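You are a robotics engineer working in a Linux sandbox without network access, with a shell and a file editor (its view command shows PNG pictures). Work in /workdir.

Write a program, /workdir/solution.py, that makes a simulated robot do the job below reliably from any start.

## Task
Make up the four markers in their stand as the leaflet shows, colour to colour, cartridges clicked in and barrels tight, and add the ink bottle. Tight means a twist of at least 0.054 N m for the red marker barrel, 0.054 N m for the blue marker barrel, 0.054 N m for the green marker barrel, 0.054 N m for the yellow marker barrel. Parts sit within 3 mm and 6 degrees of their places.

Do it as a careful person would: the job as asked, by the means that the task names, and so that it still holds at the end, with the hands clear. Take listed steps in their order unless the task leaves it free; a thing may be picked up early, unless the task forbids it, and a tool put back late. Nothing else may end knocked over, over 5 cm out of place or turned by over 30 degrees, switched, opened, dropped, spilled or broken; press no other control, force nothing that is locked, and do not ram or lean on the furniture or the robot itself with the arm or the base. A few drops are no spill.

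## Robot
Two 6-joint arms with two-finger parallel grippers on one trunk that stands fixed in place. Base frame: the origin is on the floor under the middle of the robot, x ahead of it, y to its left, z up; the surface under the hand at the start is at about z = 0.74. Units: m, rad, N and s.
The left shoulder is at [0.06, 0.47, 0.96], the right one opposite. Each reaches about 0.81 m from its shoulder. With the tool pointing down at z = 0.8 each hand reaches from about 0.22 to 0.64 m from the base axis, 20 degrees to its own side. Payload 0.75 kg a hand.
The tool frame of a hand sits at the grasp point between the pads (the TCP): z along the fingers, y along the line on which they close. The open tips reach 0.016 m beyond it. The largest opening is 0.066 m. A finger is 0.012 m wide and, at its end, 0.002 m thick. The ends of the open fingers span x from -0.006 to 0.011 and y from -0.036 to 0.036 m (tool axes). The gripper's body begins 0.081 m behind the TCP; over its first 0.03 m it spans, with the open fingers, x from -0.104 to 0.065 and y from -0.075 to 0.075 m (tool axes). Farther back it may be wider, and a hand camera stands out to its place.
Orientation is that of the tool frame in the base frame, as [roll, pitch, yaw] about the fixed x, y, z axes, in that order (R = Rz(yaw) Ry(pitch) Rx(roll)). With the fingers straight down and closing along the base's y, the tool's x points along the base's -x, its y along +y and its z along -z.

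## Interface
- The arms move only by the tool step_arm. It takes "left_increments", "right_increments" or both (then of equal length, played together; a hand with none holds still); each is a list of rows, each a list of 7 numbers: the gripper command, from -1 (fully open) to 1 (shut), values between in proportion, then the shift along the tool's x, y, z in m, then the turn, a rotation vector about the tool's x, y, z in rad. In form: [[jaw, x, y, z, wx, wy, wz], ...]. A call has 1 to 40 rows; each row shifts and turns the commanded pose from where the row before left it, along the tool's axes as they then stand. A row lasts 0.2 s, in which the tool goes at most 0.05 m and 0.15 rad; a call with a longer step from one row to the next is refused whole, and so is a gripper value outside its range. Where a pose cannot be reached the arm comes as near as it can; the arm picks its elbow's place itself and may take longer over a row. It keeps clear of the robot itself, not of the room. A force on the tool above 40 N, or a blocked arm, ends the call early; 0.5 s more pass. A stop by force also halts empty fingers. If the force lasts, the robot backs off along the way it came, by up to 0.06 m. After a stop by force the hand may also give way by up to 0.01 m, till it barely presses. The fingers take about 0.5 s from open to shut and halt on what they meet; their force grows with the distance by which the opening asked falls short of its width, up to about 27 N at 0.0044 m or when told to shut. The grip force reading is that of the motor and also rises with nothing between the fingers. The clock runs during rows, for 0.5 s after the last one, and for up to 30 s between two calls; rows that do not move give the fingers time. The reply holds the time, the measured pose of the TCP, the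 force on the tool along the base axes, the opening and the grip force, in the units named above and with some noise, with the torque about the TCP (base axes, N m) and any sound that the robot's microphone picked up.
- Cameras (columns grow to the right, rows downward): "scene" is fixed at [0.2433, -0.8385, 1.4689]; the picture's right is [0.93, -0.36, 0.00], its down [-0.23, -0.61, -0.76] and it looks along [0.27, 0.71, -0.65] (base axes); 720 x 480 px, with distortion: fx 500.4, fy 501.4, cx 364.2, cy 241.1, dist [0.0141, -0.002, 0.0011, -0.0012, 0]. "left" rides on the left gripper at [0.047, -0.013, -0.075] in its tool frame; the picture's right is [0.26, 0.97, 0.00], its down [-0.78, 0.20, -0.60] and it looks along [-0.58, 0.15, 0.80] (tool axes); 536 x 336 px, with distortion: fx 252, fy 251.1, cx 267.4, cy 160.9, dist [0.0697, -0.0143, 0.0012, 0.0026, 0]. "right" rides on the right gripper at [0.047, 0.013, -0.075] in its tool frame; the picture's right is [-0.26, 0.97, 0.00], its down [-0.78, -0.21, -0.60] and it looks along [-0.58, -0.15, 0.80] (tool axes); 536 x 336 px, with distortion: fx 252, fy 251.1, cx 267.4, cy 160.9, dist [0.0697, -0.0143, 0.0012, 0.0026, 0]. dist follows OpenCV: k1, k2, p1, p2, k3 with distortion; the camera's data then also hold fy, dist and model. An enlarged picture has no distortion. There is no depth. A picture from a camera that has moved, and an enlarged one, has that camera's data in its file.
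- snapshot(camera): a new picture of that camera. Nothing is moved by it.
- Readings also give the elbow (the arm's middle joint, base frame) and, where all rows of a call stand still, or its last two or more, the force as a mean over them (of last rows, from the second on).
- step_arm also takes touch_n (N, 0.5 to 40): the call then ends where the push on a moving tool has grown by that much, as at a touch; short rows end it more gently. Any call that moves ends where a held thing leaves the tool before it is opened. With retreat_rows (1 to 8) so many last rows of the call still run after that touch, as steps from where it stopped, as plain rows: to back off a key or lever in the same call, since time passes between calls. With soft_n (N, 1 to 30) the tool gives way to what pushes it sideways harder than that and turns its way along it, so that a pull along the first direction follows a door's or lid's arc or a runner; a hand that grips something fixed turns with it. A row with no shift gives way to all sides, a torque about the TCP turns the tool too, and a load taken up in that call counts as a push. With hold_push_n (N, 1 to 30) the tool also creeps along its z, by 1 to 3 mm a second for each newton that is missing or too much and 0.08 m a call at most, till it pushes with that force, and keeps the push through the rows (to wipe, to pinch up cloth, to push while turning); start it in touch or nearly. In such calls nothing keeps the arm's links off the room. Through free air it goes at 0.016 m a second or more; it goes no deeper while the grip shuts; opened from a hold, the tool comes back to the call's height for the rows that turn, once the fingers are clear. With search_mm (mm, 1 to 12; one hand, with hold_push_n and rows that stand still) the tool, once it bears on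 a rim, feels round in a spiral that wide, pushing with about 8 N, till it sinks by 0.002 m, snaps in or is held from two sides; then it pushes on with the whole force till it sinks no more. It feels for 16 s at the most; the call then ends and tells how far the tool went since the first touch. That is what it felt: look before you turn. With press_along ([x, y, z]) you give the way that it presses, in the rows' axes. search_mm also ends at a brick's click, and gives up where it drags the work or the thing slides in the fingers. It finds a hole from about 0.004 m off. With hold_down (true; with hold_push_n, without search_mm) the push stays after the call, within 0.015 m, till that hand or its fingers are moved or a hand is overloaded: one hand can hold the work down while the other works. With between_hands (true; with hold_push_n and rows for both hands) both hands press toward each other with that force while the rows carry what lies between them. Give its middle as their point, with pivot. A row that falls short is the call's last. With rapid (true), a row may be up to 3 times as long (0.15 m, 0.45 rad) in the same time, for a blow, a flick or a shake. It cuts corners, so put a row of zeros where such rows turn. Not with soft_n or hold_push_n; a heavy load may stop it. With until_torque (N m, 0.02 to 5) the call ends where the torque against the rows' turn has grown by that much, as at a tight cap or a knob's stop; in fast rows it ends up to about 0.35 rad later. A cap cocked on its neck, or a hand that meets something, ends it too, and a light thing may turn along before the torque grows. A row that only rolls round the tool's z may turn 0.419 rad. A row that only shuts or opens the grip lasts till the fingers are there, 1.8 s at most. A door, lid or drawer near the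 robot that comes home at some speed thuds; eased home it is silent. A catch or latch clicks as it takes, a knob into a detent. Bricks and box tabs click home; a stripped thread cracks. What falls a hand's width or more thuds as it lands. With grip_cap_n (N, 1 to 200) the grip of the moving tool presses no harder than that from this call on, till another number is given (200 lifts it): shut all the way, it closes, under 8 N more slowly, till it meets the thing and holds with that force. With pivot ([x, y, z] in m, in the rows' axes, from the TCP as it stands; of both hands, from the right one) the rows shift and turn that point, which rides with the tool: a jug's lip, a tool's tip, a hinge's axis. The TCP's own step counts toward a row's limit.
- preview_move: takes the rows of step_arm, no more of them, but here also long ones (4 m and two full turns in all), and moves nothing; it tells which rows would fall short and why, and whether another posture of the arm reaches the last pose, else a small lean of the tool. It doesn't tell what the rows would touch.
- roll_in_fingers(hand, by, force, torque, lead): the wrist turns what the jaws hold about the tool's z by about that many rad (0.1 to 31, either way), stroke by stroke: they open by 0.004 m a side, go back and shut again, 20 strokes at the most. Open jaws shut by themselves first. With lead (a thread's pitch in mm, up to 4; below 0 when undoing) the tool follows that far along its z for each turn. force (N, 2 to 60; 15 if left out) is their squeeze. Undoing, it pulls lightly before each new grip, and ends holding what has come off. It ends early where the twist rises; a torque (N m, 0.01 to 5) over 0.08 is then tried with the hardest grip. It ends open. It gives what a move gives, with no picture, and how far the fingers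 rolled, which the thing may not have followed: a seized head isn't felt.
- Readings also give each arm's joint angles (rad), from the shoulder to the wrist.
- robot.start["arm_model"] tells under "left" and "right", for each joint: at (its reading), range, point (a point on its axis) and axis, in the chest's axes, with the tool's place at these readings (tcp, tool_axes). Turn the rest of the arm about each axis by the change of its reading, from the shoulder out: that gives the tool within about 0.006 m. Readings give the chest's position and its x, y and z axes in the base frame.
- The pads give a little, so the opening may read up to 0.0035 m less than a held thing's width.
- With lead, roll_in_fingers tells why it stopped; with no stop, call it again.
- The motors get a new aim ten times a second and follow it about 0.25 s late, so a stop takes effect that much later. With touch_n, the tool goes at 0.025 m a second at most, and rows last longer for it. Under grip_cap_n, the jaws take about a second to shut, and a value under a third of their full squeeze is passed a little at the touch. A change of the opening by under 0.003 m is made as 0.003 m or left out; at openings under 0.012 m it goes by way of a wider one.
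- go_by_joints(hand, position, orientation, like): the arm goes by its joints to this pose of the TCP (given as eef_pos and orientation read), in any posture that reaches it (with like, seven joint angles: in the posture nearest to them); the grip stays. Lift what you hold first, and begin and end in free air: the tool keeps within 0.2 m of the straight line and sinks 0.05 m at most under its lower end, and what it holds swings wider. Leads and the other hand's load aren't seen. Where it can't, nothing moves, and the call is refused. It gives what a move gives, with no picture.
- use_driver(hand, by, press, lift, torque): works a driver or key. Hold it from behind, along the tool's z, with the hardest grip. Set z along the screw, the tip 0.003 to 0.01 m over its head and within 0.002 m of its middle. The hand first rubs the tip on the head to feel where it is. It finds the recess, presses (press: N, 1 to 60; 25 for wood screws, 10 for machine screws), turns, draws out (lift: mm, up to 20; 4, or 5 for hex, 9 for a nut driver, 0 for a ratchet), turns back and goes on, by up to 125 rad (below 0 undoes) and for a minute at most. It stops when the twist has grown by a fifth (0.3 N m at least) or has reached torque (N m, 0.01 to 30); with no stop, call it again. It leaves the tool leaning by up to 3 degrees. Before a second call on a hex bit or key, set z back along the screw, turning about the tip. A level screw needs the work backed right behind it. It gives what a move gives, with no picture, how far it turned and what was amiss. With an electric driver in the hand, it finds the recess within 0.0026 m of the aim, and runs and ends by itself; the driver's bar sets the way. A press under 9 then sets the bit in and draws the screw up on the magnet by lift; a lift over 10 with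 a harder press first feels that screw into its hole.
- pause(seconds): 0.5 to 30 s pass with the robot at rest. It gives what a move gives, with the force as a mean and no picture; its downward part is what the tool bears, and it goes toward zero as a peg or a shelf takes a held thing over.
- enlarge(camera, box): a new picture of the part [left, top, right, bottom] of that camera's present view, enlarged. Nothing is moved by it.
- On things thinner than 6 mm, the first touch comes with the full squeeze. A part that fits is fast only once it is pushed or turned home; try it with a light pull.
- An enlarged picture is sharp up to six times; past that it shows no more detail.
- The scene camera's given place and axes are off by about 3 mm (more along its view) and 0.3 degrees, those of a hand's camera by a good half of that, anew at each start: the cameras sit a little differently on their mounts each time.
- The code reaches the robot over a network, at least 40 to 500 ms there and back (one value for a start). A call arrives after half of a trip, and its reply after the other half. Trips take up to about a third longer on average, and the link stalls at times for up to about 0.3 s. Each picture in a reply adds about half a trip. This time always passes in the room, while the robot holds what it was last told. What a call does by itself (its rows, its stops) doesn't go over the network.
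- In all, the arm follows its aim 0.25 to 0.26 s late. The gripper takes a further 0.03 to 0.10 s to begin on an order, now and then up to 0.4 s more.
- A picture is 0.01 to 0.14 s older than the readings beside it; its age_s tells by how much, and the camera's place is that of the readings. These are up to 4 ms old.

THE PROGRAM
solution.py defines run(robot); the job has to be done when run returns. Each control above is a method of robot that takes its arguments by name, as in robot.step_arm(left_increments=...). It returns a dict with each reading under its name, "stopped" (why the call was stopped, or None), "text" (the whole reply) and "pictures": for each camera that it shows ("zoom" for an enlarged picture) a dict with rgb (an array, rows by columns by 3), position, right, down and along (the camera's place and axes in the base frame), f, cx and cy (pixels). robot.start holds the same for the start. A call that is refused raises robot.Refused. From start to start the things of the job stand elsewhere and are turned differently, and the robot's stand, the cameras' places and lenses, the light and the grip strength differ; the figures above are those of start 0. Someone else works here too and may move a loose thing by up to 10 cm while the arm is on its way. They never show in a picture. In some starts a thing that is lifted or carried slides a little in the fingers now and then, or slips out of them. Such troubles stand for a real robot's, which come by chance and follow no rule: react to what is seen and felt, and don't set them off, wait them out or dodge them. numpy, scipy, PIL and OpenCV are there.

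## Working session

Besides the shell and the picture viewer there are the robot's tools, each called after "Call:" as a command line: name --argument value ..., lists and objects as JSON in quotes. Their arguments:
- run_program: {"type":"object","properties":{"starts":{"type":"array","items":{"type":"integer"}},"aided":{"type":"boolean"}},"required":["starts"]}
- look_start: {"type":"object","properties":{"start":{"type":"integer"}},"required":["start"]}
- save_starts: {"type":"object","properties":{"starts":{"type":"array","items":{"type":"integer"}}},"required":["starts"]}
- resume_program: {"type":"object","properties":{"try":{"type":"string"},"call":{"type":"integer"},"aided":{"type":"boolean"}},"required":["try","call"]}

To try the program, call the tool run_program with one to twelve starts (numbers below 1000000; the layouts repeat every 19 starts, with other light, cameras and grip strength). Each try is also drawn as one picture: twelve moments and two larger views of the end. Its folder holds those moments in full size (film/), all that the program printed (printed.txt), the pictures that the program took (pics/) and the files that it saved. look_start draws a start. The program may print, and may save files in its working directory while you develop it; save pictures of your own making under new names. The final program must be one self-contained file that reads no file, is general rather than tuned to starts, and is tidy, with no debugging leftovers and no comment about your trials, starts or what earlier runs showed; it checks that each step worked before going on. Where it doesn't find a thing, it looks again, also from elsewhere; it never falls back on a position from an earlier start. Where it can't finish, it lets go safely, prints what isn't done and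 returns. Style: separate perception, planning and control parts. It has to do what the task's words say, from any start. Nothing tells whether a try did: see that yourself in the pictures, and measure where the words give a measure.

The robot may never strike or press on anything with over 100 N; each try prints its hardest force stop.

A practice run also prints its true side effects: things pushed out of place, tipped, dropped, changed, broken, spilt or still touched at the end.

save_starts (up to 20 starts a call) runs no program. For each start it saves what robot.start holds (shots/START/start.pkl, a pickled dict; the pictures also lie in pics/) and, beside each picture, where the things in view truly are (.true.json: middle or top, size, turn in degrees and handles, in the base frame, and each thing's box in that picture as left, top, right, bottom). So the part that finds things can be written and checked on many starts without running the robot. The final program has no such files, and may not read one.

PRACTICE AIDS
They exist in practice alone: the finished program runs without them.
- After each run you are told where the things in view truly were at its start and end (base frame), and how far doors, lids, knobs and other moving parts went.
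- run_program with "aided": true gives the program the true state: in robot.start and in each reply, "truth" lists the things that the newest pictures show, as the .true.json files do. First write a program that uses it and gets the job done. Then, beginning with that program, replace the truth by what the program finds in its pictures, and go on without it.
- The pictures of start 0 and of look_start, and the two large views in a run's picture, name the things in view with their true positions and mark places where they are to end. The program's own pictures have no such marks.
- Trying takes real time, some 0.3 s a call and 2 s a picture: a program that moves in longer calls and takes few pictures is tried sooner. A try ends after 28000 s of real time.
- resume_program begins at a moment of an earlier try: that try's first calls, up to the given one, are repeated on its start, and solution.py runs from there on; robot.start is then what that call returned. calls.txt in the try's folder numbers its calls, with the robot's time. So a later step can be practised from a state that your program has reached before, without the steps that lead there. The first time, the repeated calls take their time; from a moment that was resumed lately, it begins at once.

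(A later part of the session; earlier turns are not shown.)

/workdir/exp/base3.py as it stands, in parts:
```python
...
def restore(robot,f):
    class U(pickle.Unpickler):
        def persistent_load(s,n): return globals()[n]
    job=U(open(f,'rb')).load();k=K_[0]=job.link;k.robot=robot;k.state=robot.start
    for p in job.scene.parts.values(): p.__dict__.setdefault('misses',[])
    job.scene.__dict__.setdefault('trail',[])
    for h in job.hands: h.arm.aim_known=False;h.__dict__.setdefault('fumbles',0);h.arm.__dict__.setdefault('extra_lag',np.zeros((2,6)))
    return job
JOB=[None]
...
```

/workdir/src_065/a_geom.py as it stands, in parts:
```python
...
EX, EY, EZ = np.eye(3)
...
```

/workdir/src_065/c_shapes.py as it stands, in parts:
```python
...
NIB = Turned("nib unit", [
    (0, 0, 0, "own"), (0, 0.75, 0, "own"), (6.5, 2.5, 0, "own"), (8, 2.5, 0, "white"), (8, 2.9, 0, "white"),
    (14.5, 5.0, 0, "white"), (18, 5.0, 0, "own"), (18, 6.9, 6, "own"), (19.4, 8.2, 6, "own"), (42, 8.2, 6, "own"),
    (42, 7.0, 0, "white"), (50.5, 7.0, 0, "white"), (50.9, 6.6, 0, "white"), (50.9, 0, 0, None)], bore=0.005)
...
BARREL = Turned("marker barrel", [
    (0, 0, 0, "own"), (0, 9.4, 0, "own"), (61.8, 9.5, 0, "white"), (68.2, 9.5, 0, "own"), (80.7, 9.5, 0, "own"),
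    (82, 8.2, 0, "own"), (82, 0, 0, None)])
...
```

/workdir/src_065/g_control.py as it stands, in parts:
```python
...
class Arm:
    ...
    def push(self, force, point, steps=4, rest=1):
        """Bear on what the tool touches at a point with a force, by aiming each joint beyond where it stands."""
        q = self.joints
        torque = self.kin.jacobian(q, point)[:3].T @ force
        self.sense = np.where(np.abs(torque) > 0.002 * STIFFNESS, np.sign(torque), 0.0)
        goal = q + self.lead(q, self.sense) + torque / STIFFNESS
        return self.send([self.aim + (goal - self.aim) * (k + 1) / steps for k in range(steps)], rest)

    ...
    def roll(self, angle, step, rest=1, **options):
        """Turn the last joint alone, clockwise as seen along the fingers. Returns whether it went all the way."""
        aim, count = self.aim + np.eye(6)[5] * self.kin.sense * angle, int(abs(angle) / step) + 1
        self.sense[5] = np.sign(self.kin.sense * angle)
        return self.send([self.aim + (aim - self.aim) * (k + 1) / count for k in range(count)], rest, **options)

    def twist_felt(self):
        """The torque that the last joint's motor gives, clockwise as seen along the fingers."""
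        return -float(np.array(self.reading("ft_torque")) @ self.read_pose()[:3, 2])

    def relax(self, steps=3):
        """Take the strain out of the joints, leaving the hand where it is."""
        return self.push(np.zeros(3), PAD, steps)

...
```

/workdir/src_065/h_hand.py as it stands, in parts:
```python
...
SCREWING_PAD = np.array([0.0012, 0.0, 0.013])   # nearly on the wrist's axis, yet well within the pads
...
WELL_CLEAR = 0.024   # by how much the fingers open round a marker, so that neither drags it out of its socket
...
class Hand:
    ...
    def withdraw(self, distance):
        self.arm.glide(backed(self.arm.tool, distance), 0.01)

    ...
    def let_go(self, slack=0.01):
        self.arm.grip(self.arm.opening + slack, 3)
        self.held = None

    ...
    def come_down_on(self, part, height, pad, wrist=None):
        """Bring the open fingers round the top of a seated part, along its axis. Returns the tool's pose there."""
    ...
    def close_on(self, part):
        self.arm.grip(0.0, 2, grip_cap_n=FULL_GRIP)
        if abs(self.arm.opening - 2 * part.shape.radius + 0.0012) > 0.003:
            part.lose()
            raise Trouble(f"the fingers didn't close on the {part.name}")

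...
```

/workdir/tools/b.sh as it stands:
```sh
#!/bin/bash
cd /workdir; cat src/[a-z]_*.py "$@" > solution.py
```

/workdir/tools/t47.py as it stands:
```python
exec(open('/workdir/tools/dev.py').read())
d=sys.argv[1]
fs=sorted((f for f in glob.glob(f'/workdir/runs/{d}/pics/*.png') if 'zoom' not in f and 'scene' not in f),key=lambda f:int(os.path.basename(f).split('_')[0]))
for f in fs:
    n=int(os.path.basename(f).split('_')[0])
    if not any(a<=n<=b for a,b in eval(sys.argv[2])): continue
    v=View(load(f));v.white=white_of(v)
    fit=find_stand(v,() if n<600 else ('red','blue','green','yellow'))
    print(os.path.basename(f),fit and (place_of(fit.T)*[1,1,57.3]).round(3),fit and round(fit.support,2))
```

Call:
run_program --starts '[114,115,116,117,118,119,120,121,122,125,126,145]'

```text
start 114: the program ran to its end; ended at 2426 s after 1142 calls; force stops 0; side effects: none; picture: runs/065_start114/film.png
truly, at the start (base frame, m): marker stand middle [0.543, -0.091, 0.76], turned -55.0 degrees; red nib unit middle [0.335, 0.198, 0.748], turned 1.0 degrees; blue nib unit middle [0.473, 0.161, 0.756], turned -107.0 degrees; green nib unit middle [0.474, 0.299, 0.756], turned 130.0 degrees; yellow nib unit middle [0.331, 0.254, 0.748], turned -17.0 degrees; ink bottle middle [0.383, -0.433, 0.779], turned -154.0 degrees; red ink cartridge middle [0.561, 0.174, 0.779], turned -90.0 degrees; red marker barrel middle [0.527, -0.506, 0.789], turned -89.0 degrees; blue ink cartridge middle [0.561, 0.29, 0.779], turned -90.0 degrees; blue marker barrel middle [0.525, -0.416, 0.789], turned -89.0 degrees; green ink cartridge middle [0.561, 0.116, 0.779], turned -90.0 degrees; green marker barrel middle [0.44, -0.418, 0.789], turned -89.0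 degrees; yellow ink cartridge middle [0.561, 0.232, 0.779], turned -90.0 degrees; yellow marker barrel middle [0.442, -0.508, 0.789], turned -89.0 degrees; parts board middle [0.506, 0.205, 0.753], turned -90.0 degrees
truly, at the end (base frame, m): marker stand middle [0.537, -0.096, 0.76], turned -49.0 degrees; red nib unit middle [0.469, -0.018, 0.775], turned 11.0 degrees; blue nib unit middle [0.503, -0.057, 0.775], turned -49.0 degrees; green nib unit middle [0.537, -0.096, 0.775], turned 131.0 degrees; yellow nib unit middle [0.571, -0.135, 0.775], turned 11.0 degrees; ink bottle middle [0.606, -0.177, 0.8], turned 8.0 degrees; red marker barrel middle [0.469, -0.018, 0.833], turned -107.0 degrees; blue marker barrel middle [0.503, -0.057, 0.833], turned 142.0 degrees; green marker barrel middle [0.537, -0.096, 0.833], turned -28.0 degrees; yellow marker barrel middle [0.571, -0.135, 0.833], turned 23.0 degrees; parts board middle [0.54, -0.487, 0.752], turned -89.0 degrees
setback: the yellow marker barrel slipped from the fingers
all parts are fitted

start 115: the program ran to its end; ended at 2504 s after 1279 calls; force stops 0; side effects: none; picture: runs/065_start115/film.png
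truly, at the start (base frame, m): marker stand middle [0.489, 0.055, 0.76], turned 7.0 degrees; red nib unit middle [0.412, 0.44, 0.756], turned 45.0 degrees; blue nib unit middle [0.325, 0.358, 0.749], turned 106.0 degrees; green nib unit middle [0.452, 0.365, 0.756], turned -179.0 degrees; yellow nib unit middle [0.374, 0.369, 0.756], turned -7.0 degrees; ink bottle middle [0.522, -0.402, 0.779], turned 159.0 degrees; red ink cartridge middle [0.561, 0.324, 0.779], turned -90.0 degrees; red marker barrel middle [0.493, -0.343, 0.789], turned -87.0 degrees; blue ink cartridge middle [0.561, 0.44, 0.779], turned -90.0 degrees; blue marker barrel middle [0.488, -0.253, 0.789], turned -87.0 degrees; green ink cartridge middle [0.561, 0.266, 0.779], turned -90.0 degrees; green marker barrel middle [0.403, -0.258, 0.789], turned -87.0 degrees; yellow ink cartridge middle [0.561, 0.382, 0.779], turned -90.0 degrees; yellow marker barrel middle [0.408, -0.347, 0.789], turned -87.0 degrees; parts board middle [0.506, 0.355, 0.753], turned -90.0 degrees; parts board middle [0.507, -0.322, 0.752], turned -87.0 degrees
truly, at the end (base frame, m): marker stand middle [0.485, 0.051, 0.76], turned -3.0 degrees; red nib unit middle [0.381, 0.056, 0.775], turned -3.0 degrees; green nib unit middle [0.485, 0.051, 0.775], turned 117.0 degrees; yellow nib unit middle [0.537, 0.048, 0.775], turned 177.0 degrees; ink bottle middle [0.591, 0.046, 0.8], turned -101.0 degrees; red marker barrel middle [0.381, 0.056, 0.833], turned -91.0 degrees; blue marker barrel middle [0.433, 0.054, 0.833], turned -145.0 degrees; green marker barrel middle [0.485, 0.051, 0.833], turned -89.0 degrees; yellow marker barrel middle [0.537, 0.048, 0.833], turned 31.0 degrees; parts board middle [0.505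, 0.355, 0.753], turned -90.0 degrees; parts board middle [0.505, -0.322, 0.752], turned -87.0 degrees
all parts are fitted

start 116: the program ran to its end; ended at 1859 s after 1034 calls; force stops 0; side effects: none; picture: runs/065_start116/film.png
truly, at the start (base frame, m): marker stand middle [0.412, 0.003, 0.76], turned -51.0 degrees; red nib unit middle [0.398, 0.31, 0.756], turned 87.0 degrees; blue nib unit middle [0.345, 0.276, 0.756], turned -128.0 degrees; green nib unit middle [0.281, 0.271, 0.756], turned -118.0 degrees; yellow nib unit middle [0.39, 0.265, 0.756], turned 153.0 degrees; ink bottle middle [0.479, -0.289, 0.779], turned 120.0 degrees; red ink cartridge middle [0.459, 0.263, 0.779], turned -91.0 degrees; red marker barrel middle [0.417, -0.368, 0.789], turned -91.0 degrees; blue ink cartridge middle [0.462, 0.379, 0.779], turned -91.0 degrees; blue marker barrel middle [0.419, -0.278, 0.789], turned -91.0 degrees; green ink cartridge middle [0.457, 0.205, 0.779], turned -91.0 degrees; green marker barrel middle [0.334, -0.276, 0.789], turned -91.0 degrees; yellow ink cartridge middle [0.46, 0.321, 0.779], turned -91.0 degrees; yellow marker barrel middle [0.332, -0.366, 0.789], turned -91.0 degrees; marker set leaflet middle [0.695, 0.034, 0.873], turned -92.0 degrees; parts board middle [0.404, 0.296, 0.753], turned -91.0 degrees
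truly, at the end (base frame, m): marker stand middle [0.425, -0.001, 0.76], turned -45.0 degrees; red nib unit middle [0.352, 0.072, 0.775], turned -45.0 degrees; blue nib unit middle [0.388, 0.035, 0.775], turned -45.0 degrees; green nib unit middle [0.425, -0.002, 0.775], turned -45.0 degrees; yellow nib unit middle [0.461, -0.038, 0.775], turned -45.0 degrees; ink bottle middle [0.5, -0.076, 0.8], turned -47.0 degrees; red ink cartridge middle [0.352, 0.072, 0.823], turned -136.0 degrees; red marker barrel middle [0.352, 0.072, 0.833], turned -3.0 degrees; blue ink cartridge middle [0.388, 0.035, 0.823], turned -74.0 degrees; blue marker barrel middle [0.388, 0.035, 0.833], turned -108.0 degrees; green ink cartridge middle [0.425, -0.002, 0.823], turned -76.0 degrees; green marker barrel middle [0.425, -0.002, 0.833], turned -107.0 degrees; yellow ink cartridge middle [0.461, -0.038, 0.823], turned -63.0 degrees; yellow marker barrel middle [0.461, -0.038, 0.833], turned -123.0 degrees; parts board middle [0.436, -0.347, 0.752], turned -91.0 degrees; parts board middle [0.404, 0.295, 0.753], turned -92.0 degrees
all parts are fitted

start 117: the program ran to its end; ended at 1798 s after 1025 calls; force stops 0; side effects: none; picture: runs/065_start117/film.png
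truly, at the start (base frame, m): marker stand middle [0.475, -0.081, 0.76], turned 23.0 degrees; red nib unit middle [0.444, 0.258, 0.756], turned -108.0 degrees; blue nib unit middle [0.322, 0.278, 0.756], turned -125.0 degrees; green nib unit middle [0.308, 0.227, 0.756], turned 117.0 degrees; yellow nib unit middle [0.366, 0.273, 0.756], turned 64.0 degrees; ink bottle middle [0.423, -0.452, 0.779], turned 129.0 degrees; red ink cartridge middle [0.511, 0.274, 0.779], turned -90.0 degrees; red marker barrel middle [0.457, -0.377, 0.789], turned -84.0 degrees; blue ink cartridge middle [0.511, 0.39, 0.779], turned -90.0 degrees; blue marker barrel middle [0.447, -0.288, 0.789], turned -84.0 degrees; green ink cartridge middle [0.511, 0.216, 0.779], turned -90.0 degrees; green marker barrel middle [0.363, -0.297, 0.789], turned -84.0 degrees; yellow ink cartridge middle [0.511, 0.332, 0.779], turned -90.0 degrees; yellow marker barrel middle [0.372, -0.386, 0.789], turned -84.0 degrees; parts board middle [0.469, -0.356, 0.752], turned -84.0 degrees; parts board middle [0.456, 0.305, 0.753], turned -90.0 degrees
truly, at the end (base frame, m): marker stand middle [0.48, -0.093, 0.76], turned 30.0 degrees; red nib unit middle [0.39, -0.145, 0.775], turned 31.0 degrees; blue nib unit middle [0.435, -0.119, 0.775], turned 90.0 degrees; green nib unit middle [0.48, -0.093, 0.775], turned 90.0 degrees; yellow nib unit middle [0.525, -0.068, 0.775], turned 30.0 degrees; ink bottle middle [0.572, -0.041, 0.8], turned -95.0 degrees; red ink cartridge middle [0.39, -0.145, 0.823], turned -54.0 degrees; red marker barrel middle [0.39, -0.145, 0.833], turned -53.0 degrees; blue ink cartridge middle [0.435, -0.119, 0.823], turned -63.0 degrees; blue marker barrel middle [0.435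, -0.119, 0.833], turned -54.0 degrees; green ink cartridge middle [0.48, -0.093, 0.823], turned -60.0 degrees; green marker barrel middle [0.48, -0.093, 0.833], turned -54.0 degrees; yellow ink cartridge middle [0.525, -0.068, 0.823], turned -61.0 degrees; yellow marker barrel middle [0.525, -0.068, 0.833], turned 22.0 degrees; parts board middle [0.469, -0.356, 0.752], turned -84.0 degrees; parts board middle [0.456, 0.305, 0.753], turned -90.0 degrees
all parts are fitted

start 118: the program ran to its end; ended at 2118 s after 1162 calls; force stops 0; side effects: none; picture: runs/065_start118/film.png
truly, at the start (base frame, m): marker stand middle [0.481, -0.139, 0.76], turned 172.0 degrees; red nib unit middle [0.334, 0.166, 0.756], turned 162.0 degrees; blue nib unit middle [0.376, 0.27, 0.756], turned -18.0 degrees; green nib unit middle [0.414, 0.246, 0.756], turned -81.0 degrees; yellow nib unit middle [0.27, 0.215, 0.748], turned 172.0 degrees; ink bottle middle [0.455, -0.525, 0.779], turned 77.0 degrees; red ink cartridge middle [0.514, 0.18, 0.779], turned -85.0 degrees; red marker barrel middle [0.457, -0.462, 0.789], turned -82.0 degrees; blue ink cartridge middle [0.504, 0.295, 0.779], turned -85.0 degrees; blue marker barrel middle [0.445, -0.373, 0.789], turned -82.0 degrees; green ink cartridge middle [0.519, 0.122, 0.779], turned -85.0 degrees; green marker barrel middle [0.361, -0.384, 0.789], turned -82.0 degrees; yellow ink cartridge middle [0.509, 0.237, 0.779], turned -85.0 degrees; yellow marker barrel middle [0.373, -0.473, 0.789], turned -82.0 degrees; parts board middle [0.457, 0.206, 0.753], turned -85.0 degrees
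truly, at the end (base frame, m): marker stand middle [0.476, -0.127, 0.76], turned 172.0 degrees; red nib unit middle [0.579, -0.141, 0.775], turned 172.0 degrees; blue nib unit middle [0.528, -0.134, 0.775], turned -8.0 degrees; green nib unit middle [0.476, -0.127, 0.775], turned 172.0 degrees; yellow nib unit middle [0.425, -0.12, 0.775], turned 112.0 degrees; ink bottle middle [0.372, -0.113, 0.8], turned -52.0 degrees; red ink cartridge middle [0.579, -0.141, 0.823], turned -35.0 degrees; red marker barrel middle [0.579, -0.141, 0.833], turned 76.0 degrees; blue ink cartridge middle [0.528, -0.134, 0.823], turned -30.0 degrees; blue marker barrel middle [0.528, -0.134, 0.833], turned 91.0 degrees; green ink cartridge middle [0.476, -0.127, 0.823], turned -32.0 degrees; green marker barrel middle [0.476, -0.127, 0.833], turned -151.0 degrees; yellow ink cartridge middle [0.425, -0.12, 0.823], turned -92.0 degrees; yellow marker barrel middle [0.425, -0.12, 0.833], turned 150.0 degrees; parts board middle [0.469, -0.44, 0.752], turned -82.0 degrees
setback: the green nib unit isn't in the fingers
all parts are fitted

start 119: the program ran to its end; ended at 2054 s after 1130 calls; force stops 0; side effects: none; picture: runs/065_start119/film.png
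truly, at the start (base frame, m): marker stand middle [0.538, -0.026, 0.76], turned -157.0 degrees; red nib unit middle [0.438, 0.308, 0.756], turned 2.0 degrees; blue nib unit middle [0.398, 0.2, 0.756], turned 106.0 degrees; green nib unit middle [0.467, 0.236, 0.756], turned -119.0 degrees; yellow nib unit middle [0.392, 0.257, 0.756], turned -9.0 degrees; ink bottle middle [0.564, -0.355, 0.779], turned -75.0 degrees; red ink cartridge middle [0.566, 0.219, 0.779], turned -86.0 degrees; red marker barrel middle [0.496, -0.394, 0.789], turned -99.0 degrees; blue ink cartridge middle [0.558, 0.335, 0.779], turned -86.0 degrees; blue marker barrel middle [0.51, -0.305, 0.789], turned -99.0 degrees; green ink cartridge middle [0.57, 0.161, 0.779], turned -86.0 degrees; green marker barrel middle [0.426, -0.292, 0.789], turned -99.0 degrees; yellow ink cartridge middle [0.562, 0.277, 0.779], turned -86.0 degrees; yellow marker barrel middle [0.412, -0.381, 0.789], turned -99.0 degrees; parts board middle [0.509, 0.246, 0.753], turned -86.0 degrees
truly, at the end (base frame, m): marker stand middle [0.557, -0.042, 0.76], turned -152.0 degrees; red nib unit middle [0.648, 0.007, 0.775], turned -92.0 degrees; blue nib unit middle [0.602, -0.018, 0.775], turned -152.0 degrees; green nib unit middle [0.557, -0.043, 0.775], turned -152.0 degrees; yellow nib unit middle [0.511, -0.067, 0.775], turned -152.0 degrees; ink bottle middle [0.464, -0.093, 0.8], turned -161.0 degrees; red ink cartridge middle [0.648, 0.007, 0.823], turned 142.0 degrees; red marker barrel middle [0.648, 0.007, 0.833], turned -49.0 degrees; blue ink cartridge middle [0.602, -0.018, 0.823], turned -179.0 degrees; blue marker barrel middle [0.602, -0.018, 0.833], turned -75.0 degrees; green ink cartridge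 middle [0.557, -0.043, 0.823], turned -164.0 degrees; green marker barrel middle [0.557, -0.043, 0.833], turned 49.0 degrees; yellow ink cartridge middle [0.511, -0.067, 0.823], turned -117.0 degrees; yellow marker barrel middle [0.511, -0.067, 0.833], turned 62.0 degrees; parts board middle [0.515, -0.405, 0.752], turned -91.0 degrees
all parts are fitted

start 120: the program ran to its end; ended at 2781 s after 1408 calls; force stops 0; side effects: none; picture: runs/065_start120/film.png
truly, at the start (base frame, m): marker stand middle [0.514, -0.006, 0.76], turned 45.0 degrees; red nib unit middle [0.432, 0.233, 0.756], turned 73.0 degrees; blue nib unit middle [0.441, 0.377, 0.756], turned 157.0 degrees; green nib unit middle [0.477, 0.299, 0.756], turned -105.0 degrees; yellow nib unit middle [0.406, 0.328, 0.756], turned -165.0 degrees; ink bottle middle [0.421, -0.4, 0.779], turned 170.0 degrees; red ink cartridge middle [0.561, 0.274, 0.779], turned -90.0 degrees; red marker barrel middle [0.478, -0.33, 0.789], turned -100.0 degrees; blue ink cartridge middle [0.561, 0.39, 0.779], turned -90.0 degrees; blue marker barrel middle [0.494, -0.241, 0.789], turned -100.0 degrees; green ink cartridge middle [0.561, 0.216, 0.779], turned -90.0 degrees; green marker barrel middle [0.41, -0.226, 0.789], turned -100.0 degrees; yellow ink cartridge middle [0.561, 0.332, 0.779], turned -90.0 degrees; yellow marker barrel middle [0.394, -0.315, 0.789], turned -100.0 degrees; parts board middle [0.506, 0.305, 0.753], turned -90.0 degrees; parts board middle [0.496, -0.312, 0.752], turned -100.0 degrees
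truly, at the end (base frame, m): marker stand middle [0.499, 0.005, 0.76], turned 58.0 degrees; red nib unit middle [0.444, -0.083, 0.775], turned 178.0 degrees; blue nib unit middle [0.471, -0.039, 0.775], turned 58.0 degrees; green nib unit middle [0.499, 0.005, 0.775], turned 178.0 degrees; yellow nib unit middle [0.526, 0.049, 0.775], turned -122.0 degrees; ink bottle middle [0.555, 0.095, 0.8], turned -31.0 degrees; red marker barrel middle [0.444, -0.083, 0.833], turned -58.0 degrees; blue marker barrel middle [0.471, -0.039, 0.833], turned -99.0 degrees; green marker barrel middle [0.499, 0.005, 0.833], turned -43.0 degrees; yellow marker barrel middle [0.526, 0.049, 0.833], turned 61.0 degrees; parts board middle [0.496, -0.312, 0.752], turned -100.0 degrees; parts board middle [0.504, 0.305, 0.753], turned -90.0 degrees
setback: the red nib unit didn't go in
all parts are fitted

start 121: the program ran to its end; ended at 2301 s after 1112 calls; force stops 0; side effects: none; picture: runs/065_start121/film.png
truly, at the start (base frame, m): marker stand middle [0.471, -0.164, 0.76], turned 93.0 degrees; red nib unit middle [0.358, 0.22, 0.756], turned -113.0 degrees; blue nib unit middle [0.432, 0.058, 0.756], turned 22.0 degrees; green nib unit middle [0.354, 0.087, 0.756], turned 150.0 degrees; yellow nib unit middle [0.364, 0.166, 0.756], turned 176.0 degrees; ink bottle middle [0.542, -0.466, 0.779], turned -109.0 degrees; red ink cartridge middle [0.564, 0.122, 0.779], turned -86.0 degrees; red marker barrel middle [0.479, -0.53, 0.789], turned -98.0 degrees; blue ink cartridge middle [0.556, 0.238, 0.779], turned -86.0 degrees; blue marker barrel middle [0.492, -0.441, 0.789], turned -98.0 degrees; green ink cartridge middle [0.569, 0.064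, 0.779], turned -86.0 degrees; green marker barrel middle [0.408, -0.428, 0.789], turned -98.0 degrees; yellow ink cartridge middle [0.56, 0.18, 0.779], turned -86.0 degrees; yellow marker barrel middle [0.395, -0.517, 0.789], turned -98.0 degrees; parts board middle [0.507, 0.149, 0.753], turned -86.0 degrees
truly, at the end (base frame, m): marker stand middle [0.463, -0.155, 0.76], turned 92.0 degrees; red nib unit middle [0.466, -0.258, 0.775], turned 152.0 degrees; blue nib unit middle [0.465, -0.206, 0.775], turned 152.0 degrees; green nib unit middle [0.463, -0.154, 0.775], turned 150.0 degrees; yellow nib unit middle [0.461, -0.103, 0.775], turned -148.0 degrees; ink bottle middle [0.459, -0.049, 0.8], turned 59.0 degrees; red marker barrel middle [0.466, -0.258, 0.833], turned -8.0 degrees; blue marker barrel middle [0.465, -0.206, 0.833], turned -7.0 degrees; green marker barrel middle [0.463, -0.154, 0.833], turned -57.0 degrees; yellow marker barrel middle [0.461, -0.103, 0.833], turned -67.0 degrees; parts board middle [0.498, -0.512, 0.752], turned -99.0 degrees
all parts are fitted

start 122: the program ran to its end; ended at 1898 s after 1094 calls; force stops 0; side effects: none; picture: runs/065_start122/film.png
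truly, at the start (base frame, m): marker stand middle [0.477, -0.058, 0.76], turned -62.0 degrees; red nib unit middle [0.439, 0.285, 0.756], turned -103.0 degrees; blue nib unit middle [0.444, 0.228, 0.756], turned -13.0 degrees; green nib unit middle [0.33, 0.274, 0.756], turned 41.0 degrees; yellow nib unit middle [0.344, 0.231, 0.756], turned -57.0 degrees; ink bottle middle [0.334, -0.495, 0.779], turned -167.0 degrees; red ink cartridge middle [0.511, 0.224, 0.779], turned -90.0 degrees; red marker barrel middle [0.467, -0.451, 0.789], turned -93.0 degrees; blue ink cartridge middle [0.511, 0.34, 0.779], turned -90.0 degrees; blue marker barrel middle [0.472, -0.362, 0.789], turned -93.0 degrees; green ink cartridge middle [0.511, 0.166, 0.779], turned -90.0 degrees; green marker barrel middle [0.387, -0.357, 0.789], turned -93.0 degrees; yellow ink cartridge middle [0.511, 0.282, 0.779], turned -90.0 degrees; yellow marker barrel middle [0.382, -0.447, 0.789], turned -93.0 degrees; parts board middle [0.456, 0.255, 0.753], turned -90.0 degrees
truly, at the end (base frame, m): marker stand middle [0.475, -0.053, 0.76], turned -57.0 degrees; red nib unit middle [0.418, 0.034, 0.775], turned -57.0 degrees; green nib unit middle [0.475, -0.053, 0.775], turned -57.0 degrees; yellow nib unit middle [0.503, -0.097, 0.775], turned -57.0 degrees; ink bottle middle [0.532, -0.143, 0.8], turned -163.0 degrees; red marker barrel middle [0.418, 0.034, 0.833], turned 8.0 degrees; blue ink cartridge middle [0.447, -0.01, 0.823], turned -118.0 degrees; blue marker barrel middle [0.447, -0.01, 0.833], turned -17.0 degrees; green ink cartridge middle [0.475, -0.053, 0.823], turned -85.0 degrees; green marker barrel middle [0.475, -0.053, 0.833], turned 176.0 degrees; yellow ink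 cartridge middle [0.503, -0.097, 0.823], turned -65.0 degrees; yellow marker barrel middle [0.503, -0.097, 0.833], turned -31.0 degrees; parts board middle [0.482, -0.433, 0.752], turned -93.0 degrees; parts board middle [0.454, 0.256, 0.753], turned -90.0 degrees
setback: the yellow marker barrel slipped from the fingers
all parts are fitted

start 125: the program ran to its end; ended at 2237 s after 1236 calls; force stops 5, the hardest at 41 N; side effects: none; picture: runs/065_start125/film.png
truly, at the start (base frame, m): marker stand middle [0.55, -0.042, 0.76], turned -110.0 degrees; red nib unit middle [0.371, 0.232, 0.756], turned -160.0 degrees; blue nib unit middle [0.377, 0.322, 0.756], turned -16.0 degrees; green nib unit middle [0.403, 0.269, 0.756], turned 11.0 degrees; yellow nib unit middle [0.322, 0.25, 0.756], turned -128.0 degrees; ink bottle middle [0.493, -0.334, 0.779], turned -173.0 degrees; red ink cartridge middle [0.506, 0.221, 0.779], turned -91.0 degrees; red marker barrel middle [0.441, -0.372, 0.789], turned -88.0 degrees; blue ink cartridge middle [0.508, 0.337, 0.779], turned -91.0 degrees; blue marker barrel middle [0.437, -0.282, 0.789], turned -88.0 degrees; green ink cartridge middle [0.505, 0.163, 0.779], turned -91.0 degrees; green marker barrel middle [0.352, -0.286, 0.789], turned -88.0 degrees; yellow ink cartridge middle [0.507, 0.279, 0.779], turned -91.0 degrees; yellow marker barrel middle [0.356, -0.376, 0.789], turned -88.0 degrees; parts board middle [0.452, 0.253, 0.753], turned -91.0 degrees; parts board middle [0.455, -0.352, 0.752], turned -88.0 degrees
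truly, at the end (base frame, m): marker stand middle [0.554, -0.026, 0.76], turned -101.0 degrees; red nib unit middle [0.574, 0.075, 0.775], turned -101.0 degrees; blue nib unit middle [0.564, 0.024, 0.775], turned -41.0 degrees; green nib unit middle [0.554, -0.027, 0.775], turned -41.0 degrees; yellow nib unit middle [0.544, -0.078, 0.775], turned -101.0 degrees; ink bottle middle [0.533, -0.131, 0.8], turned 150.0 degrees; red marker barrel middle [0.574, 0.075, 0.833], turned 81.0 degrees; blue marker barrel middle [0.564, 0.024, 0.833], turned 133.0 degrees; green marker barrel middle [0.554, -0.027, 0.833], turned 155.0 degrees; yellow ink cartridge middle [0.544, -0.078, 0.823], turned 137.0 degrees; yellow marker barrel middle [0.544, -0.078, 0.833], turned 173.0 degrees; parts board middle [0.469, -0.392, 0.752], turned -82.0 degrees; parts board middle [0.452, 0.252, 0.753], turned -91.0 degrees
setback: the yellow ink cartridge can't be handed over as it is held
all parts are fitted

start 126: the program ran to its end; ended at 1893 s after 1129 calls; force stops 0; side effects: none; picture: runs/065_start126/film.png
truly, at the start (base frame, m): marker stand middle [0.587, -0.179, 0.76], turned 99.0 degrees; red nib unit middle [0.338, 0.095, 0.756], turned -58.0 degrees; blue nib unit middle [0.385, 0.093, 0.756], turned 179.0 degrees; green nib unit middle [0.417, 0.173, 0.756], turned 154.0 degrees; yellow nib unit middle [0.262, 0.179, 0.748], turned -18.0 degrees; ink bottle middle [0.524, -0.494, 0.779], turned 29.0 degrees; red ink cartridge middle [0.509, 0.123, 0.779], turned -92.0 degrees; red marker barrel middle [0.458, -0.525, 0.789], turned -82.0 degrees; blue ink cartridge middle [0.512, 0.239, 0.779], turned -92.0 degrees; blue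 marker barrel middle [0.447, -0.436, 0.789], turned -82.0 degrees; green ink cartridge middle [0.507, 0.065, 0.779], turned -92.0 degrees; green marker barrel middle [0.362, -0.447, 0.789], turned -82.0 degrees; yellow ink cartridge middle [0.511, 0.181, 0.779], turned -92.0 degrees; yellow marker barrel middle [0.374, -0.536, 0.789], turned -82.0 degrees; parts board middle [0.455, 0.155, 0.753], turned -92.0 degrees; parts board middle [0.471, -0.503, 0.752], turned -82.0 degrees
truly, at the end (base frame, m): marker stand middle [0.588, -0.191, 0.76], turned 112.0 degrees; red nib unit middle [0.627, -0.288, 0.775], turned 172.0 degrees; blue nib unit middle [0.607, -0.239, 0.775], turned 112.0 degrees; green nib unit middle [0.588, -0.191, 0.775], turned 172.0 degrees; yellow nib unit middle [0.569, -0.143, 0.775], turned -68.0 degrees; ink bottle middle [0.55, -0.093, 0.8], turned 111.0 degrees; red ink cartridge middle [0.627, -0.288, 0.823], turned -4.0 degrees; red marker barrel middle [0.627, -0.288, 0.833], turned 30.0 degrees; blue ink cartridge middle [0.607, -0.239, 0.823], turned -14.0 degrees; blue marker barrel middle [0.607, -0.239, 0.833], turned 30.0 degrees; green ink cartridge middle [0.588, -0.191, 0.823], turned 5.0 degrees; green marker barrel middle [0.588, -0.191, 0.833], turned 30.0 degrees; yellow ink cartridge middle [0.569, -0.143, 0.823], turned 4.0 degrees; yellow marker barrel middle [0.569, -0.143, 0.833], turned 21.0 degrees; parts board middle [0.471, -0.503, 0.752], turned -82.0 degrees
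all parts are fitted

start 145: the program ran to its end; ended at 1833 s after 1110 calls; force stops 0; side effects: none; picture: runs/065_start145/film.png
truly, at the start (base frame, m): marker stand middle [0.587, -0.179, 0.76], turned 99.0 degrees; red nib unit middle [0.338, 0.095, 0.756], turned -58.0 degrees; blue nib unit middle [0.385, 0.093, 0.756], turned 179.0 degrees; green nib unit middle [0.417, 0.173, 0.756], turned 154.0 degrees; yellow nib unit middle [0.262, 0.179, 0.748], turned -18.0 degrees; ink bottle middle [0.524, -0.494, 0.779], turned 29.0 degrees; red ink cartridge middle [0.509, 0.123, 0.779], turned -92.0 degrees; red marker barrel middle [0.458, -0.525, 0.789], turned -82.0 degrees; blue ink cartridge middle [0.513, 0.238, 0.779], turned -92.0 degrees; blue marker barrel middle [0.446, -0.436, 0.789], turned -82.0 degrees; green ink cartridge middle [0.507, 0.065, 0.779], turned -92.0 degrees; green marker barrel middle [0.362, -0.447, 0.789], turned -82.0 degrees; yellow ink cartridge middle [0.511, 0.18, 0.779], turned -92.0 degrees; yellow marker barrel middle [0.374, -0.536, 0.789], turned -82.0 degrees; parts board middle [0.455, 0.155, 0.753], turned -92.0 degrees; parts board middle [0.471, -0.503, 0.752], turned -82.0 degrees
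truly, at the end (base frame, m): marker stand middle [0.566, -0.196, 0.76], turned 97.0 degrees; red nib unit middle [0.578, -0.299, 0.775], turned 157.0 degrees; blue nib unit middle [0.572, -0.247, 0.775], turned 96.0 degrees; green nib unit middle [0.566, -0.196, 0.775], turned 97.0 degrees; yellow nib unit middle [0.56, -0.144, 0.775], turned 97.0 degrees; ink bottle middle [0.554, -0.09, 0.8], turned 111.0 degrees; red ink cartridge middle [0.578, -0.299, 0.823], turned 12.0 degrees; red marker barrel middle [0.578, -0.299, 0.833], turned 16.0 degrees; blue ink cartridge middle [0.572, -0.247, 0.823], turned 0.0 degrees; blue marker barrel middle [0.572, -0.247, 0.833], turned 16.0 degrees; green ink cartridge middle [0.566, -0.196, 0.823], turned 12.0 degrees; green marker barrel middle [0.566, -0.196, 0.833], turned 16.0 degrees; yellow ink cartridge middle [0.56, -0.144, 0.823], turned 9.0 degrees; yellow marker barrel middle [0.56, -0.144, 0.833], turned 93.0 degrees; parts board middle [0.469, -0.503, 0.752], turned -82.0 degrees
all parts are fitted
```

View /workdir/runs/065_start125/film.png

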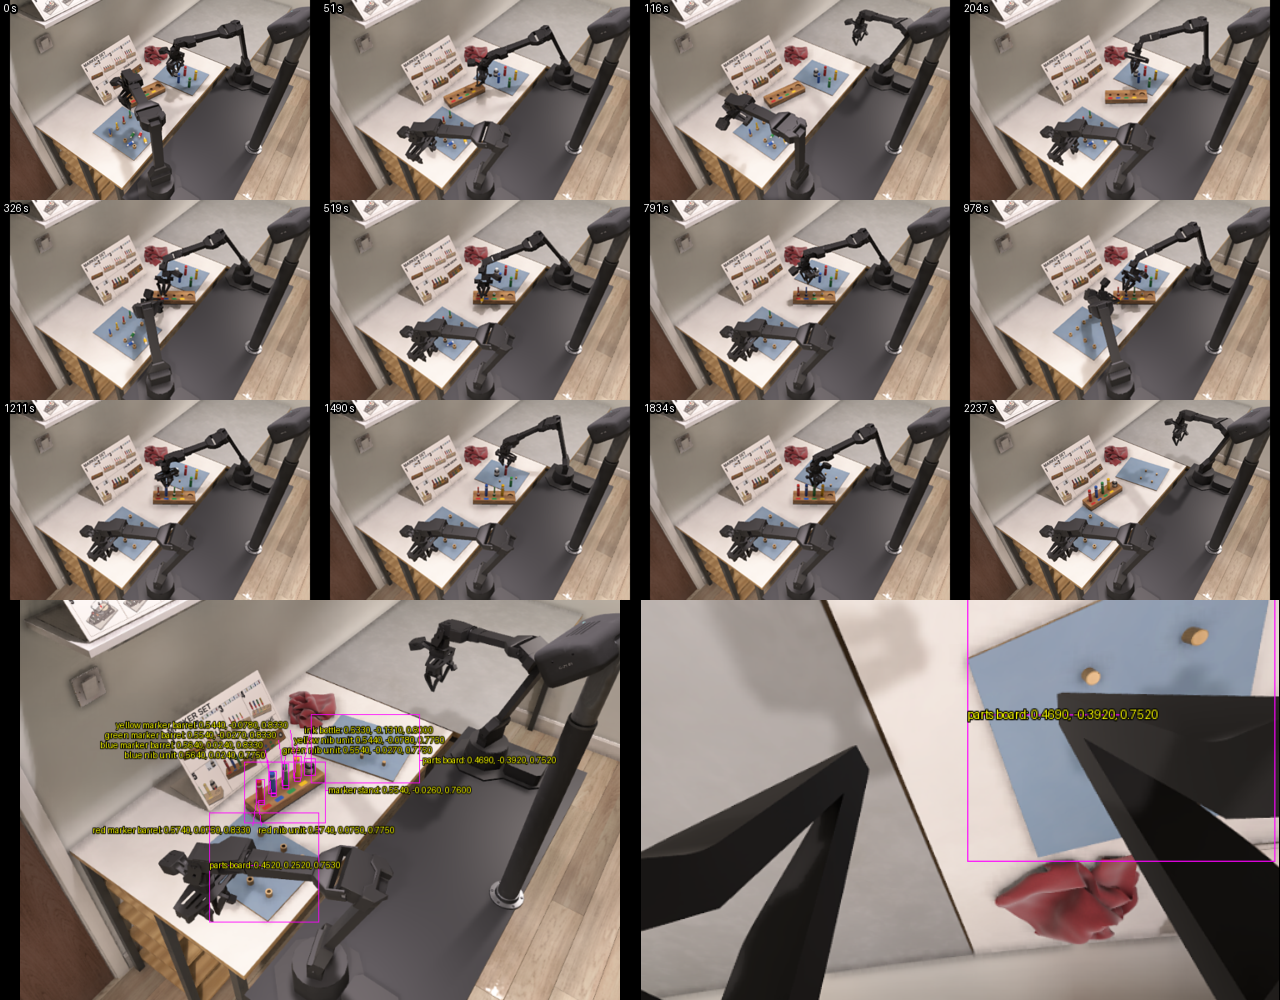

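```bash
cd /workdir && cmp solution.py runs/065_start125/solution.py && cp solution.py final_065.py && echo "solution.py is the build that ran"; grep -l "undo\|unscrew\|loosen" exp/*.py; grep "SAVED" runs/063_start92/log.txt | tail -6; grep -v "step_arm$\|snapshot$\|enlarge$" runs/065_start125/calls.txt | tr '\n' ';' | cut -c1-1500; echo; python3 tools/t47.py 065_start125 "[(1050,1500)]" | grep -v None
```

```text
solution.py is the build that ran
SAVED red_ink_cartridge call 669 1229.7
SAVED red_marker_barrel call 782 1480.8
SAVED blue_marker_barrel call 902 1779.2
SAVED green_marker_barrel call 1055 2111.4
SAVED yellow_marker_barrel call 1152 2331.9
SAVED ink_bottle call 1192 2400.8
1 0.8 s go_by_joints;3 5.3 s go_by_joints;93 194.0 s go_by_joints;118 236.2 s go_by_joints;137 268.6 s go_by_joints;731 1261.2 s go_by_joints;833 1469.9 s go_by_joints;931 1667.7 s go_by_joints;1032 1873.2 s go_by_joints;1048 1898.2 s go_by_joints;1063 1937.4 s go_by_joints;1078 1970.8 s go_by_joints;1092 2001.6 s go_by_joints;1118 2047.1 s go_by_joints;1132 2078.5 s go_by_joints;1158 2128.8 s go_by_joints;1218 2221.0 s go_by_joints;

1097_right.png [   0.373   -0.144 -146.717] 0.83
1113_right.png [   0.365   -0.13  -145.381] 0.85
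1129_right.png [   0.375   -0.13  -147.654] 0.97
1144_right.png [   0.367   -0.127 -145.819] 0.88
1158_right.png [   0.367   -0.127 -147.621] 0.71
1185_right.png [   0.464   -0.133 -121.869] 0.72
1199_right.png [   0.458   -0.118 -123.029] 0.92
1225_right.png [  0.548  -0.089 -99.446] 0.93
1286_right.png [   0.546   -0.029 -101.358] 0.86
1288_right.png [   0.547   -0.024 -100.766] 0.64
1291_right.png [   0.546   -0.023 -100.702] 0.71
1294_right.png [   0.546   -0.022 -100.669] 0.79
1297_right.png [   0.547   -0.02  -100.687] 0.8
1300_right.png [   0.547   -0.02  -100.964] 0.79
```

```bash
cd /workdir && cat > exp/g7.py <<'E'
def run(robot):
    job=JOB[0]=restore(robot,'/workdir/runs/063_start92/state_yellow_marker_barrel.pkl');sc=job.scene;k=job.link;h=job.right;arm=h.arm
    for colour in ('green','yellow','blue','red'):
        p,n=sc.parts[BARREL,colour],sc.parts[NIB,colour]
        h.come_down_on(p,0.068,SCREWING_PAD,1.0)
        free=[]
        for i in range(8): arm.roll(-0.015,0.1,4);free.append(-arm.twist_felt())
        h.close_on(p);arm.push(-EZ*2.0,SCREWING_PAD);out=[]
        for i in range(34): arm.roll(-0.015,0.1,4);out.append(-arm.twist_felt())
        smooth=np.convolve(out,np.ones(3)/3,'valid')
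        print(colour,'free',round(np.mean(free[2:]),3),'peak',round(smooth.max(),3),'held',round(smooth.max()-np.mean(free[2:]),3),[round(100*x) for x in out])
        arm.relax();h.let_go(WELL_CLEAR);h.withdraw(.05)
E
tools/b.sh exp/base3.py exp/g7.py
```

```text
(no output)
```

Call:
resume_program --try "063_start92" --call 1152

```text
start 92: the program ran to its end; ended at 2739 s after 221 calls; force stops 0; side effects: none; picture: runs/066_start92/film.png
truly, at the start (base frame, m): marker stand middle [0.519, -0.049, 0.76], turned 80.0 degrees; red nib unit middle [0.419, 0.193, 0.756], turned -88.0 degrees; blue nib unit middle [0.393, 0.281, 0.756], turned 140.0 degrees; green nib unit middle [0.28, 0.231, 0.748], turned -16.0 degrees; yellow nib unit middle [0.343, 0.23, 0.756], turned -45.0 degrees; ink bottle middle [0.484, -0.466, 0.779], turned -159.0 degrees; red ink cartridge middle [0.511, 0.225, 0.779], turned -89.0 degrees; red marker barrel middle [0.446, -0.386, 0.789], turned -82.0 degrees; blue ink cartridge middle [0.508, 0.341, 0.779], turned -89.0 degrees; blue marker barrel middle [0.433, -0.297, 0.789], turned -82.0 degrees; green ink cartridge middle [0.512, 0.167, 0.779], turned -89.0 degrees; green marker barrel middle [0.349, -0.309, 0.789], turned -82.0 degrees; yellow ink cartridge middle [0.51, 0.283, 0.779], turned -89.0 degrees; yellow marker barrel middle [0.362, -0.398, 0.789], turned -82.0 degrees; parts board middle [0.455, 0.255, 0.753], turned -89.0 degrees; parts board middle [0.458, -0.364, 0.752], turned -82.0 degrees
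truly, at the end (base frame, m): marker stand middle [0.405, -0.097, 0.76], turned 43.0 degrees; red nib unit middle [0.329, -0.168, 0.775], turned 106.0 degrees; blue nib unit middle [0.367, -0.133, 0.775], turned 106.0 degrees; green nib unit middle [0.405, -0.097, 0.775], turned 106.0 degrees; yellow nib unit middle [0.443, -0.062, 0.775], turned 47.0 degrees; ink bottle middle [0.484, -0.466, 0.779], turned -159.0 degrees; red ink cartridge middle [0.329, -0.168, 0.823], turned -52.0 degrees; red marker barrel middle [0.329, -0.168, 0.833], turned -169.0 degrees; blue ink cartridge middle [0.367, -0.133, 0.823], turned -58.0 degrees; blue marker barrel middle [0.367, -0.133, 0.833], turned 94.0 degrees; green ink cartridge middle [0.405, -0.097, 0.823], turned -46.0 degrees; green marker barrel middle [0.405, -0.097, 0.833], turned -21.0 degrees; yellow ink cartridge middle [0.443, -0.062, 0.823], turned -33.0 degrees; yellow marker barrel middle [0.443, -0.062, 0.833], turned 33.0 degrees; parts board middle [0.46, -0.363, 0.752], turned -82.0 degrees; parts board middle [0.456, 0.254, 0.753], turned -89.0 degrees
green free 0.014 peak 0.144 held 0.13 [3, 4, 9, 6, 4, 8, 9, 6, 7, 4, 8, 10, 9, 11, 8, 12, 9, 10, 11, 8, 11, 10, 12, 11, 13, 14, 16, 11, 13, 13, 10, 12, 12, 6]
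yellow free 0.01 peak 0.149 held 0.139 [3, 5, 3, 5, 5, 8, 8, 7, 9, 10, 9, 15, 11, 15, 13, 12, 14, 16, 14, 10, 11, 13, 11, 11, 13, 14, 14, 9, 7, 10, 7, 7, 12, 6]
blue free -0.019 peak 0.16 held 0.178 [4, 6, 2, 3, 6, 7, 3, 9, 9, 6, 8, 14, 10, 10, 14, 9, 12, 15, 17, 14, 9, 16, 15, 17, 14, 11, 16, 11, 9, 7, 12, 12, 7, 5]
red free 0.005 peak 0.139 held 0.134 [3, 5, 8, 3, 4, 10, 3, 3, 13, 8, 11, 9, 12, 13, 10, 14, 13, 15, 12, 12, 16, 12, 13, 9, 11, 9, 9, 13, 12, 5, 9, 6, 4, 9]
```

```bash
cd /workdir && cp final_065.py solution.py && cmp solution.py runs/065_start125/solution.py && echo "final program restored"
```

```text
final program restored
```

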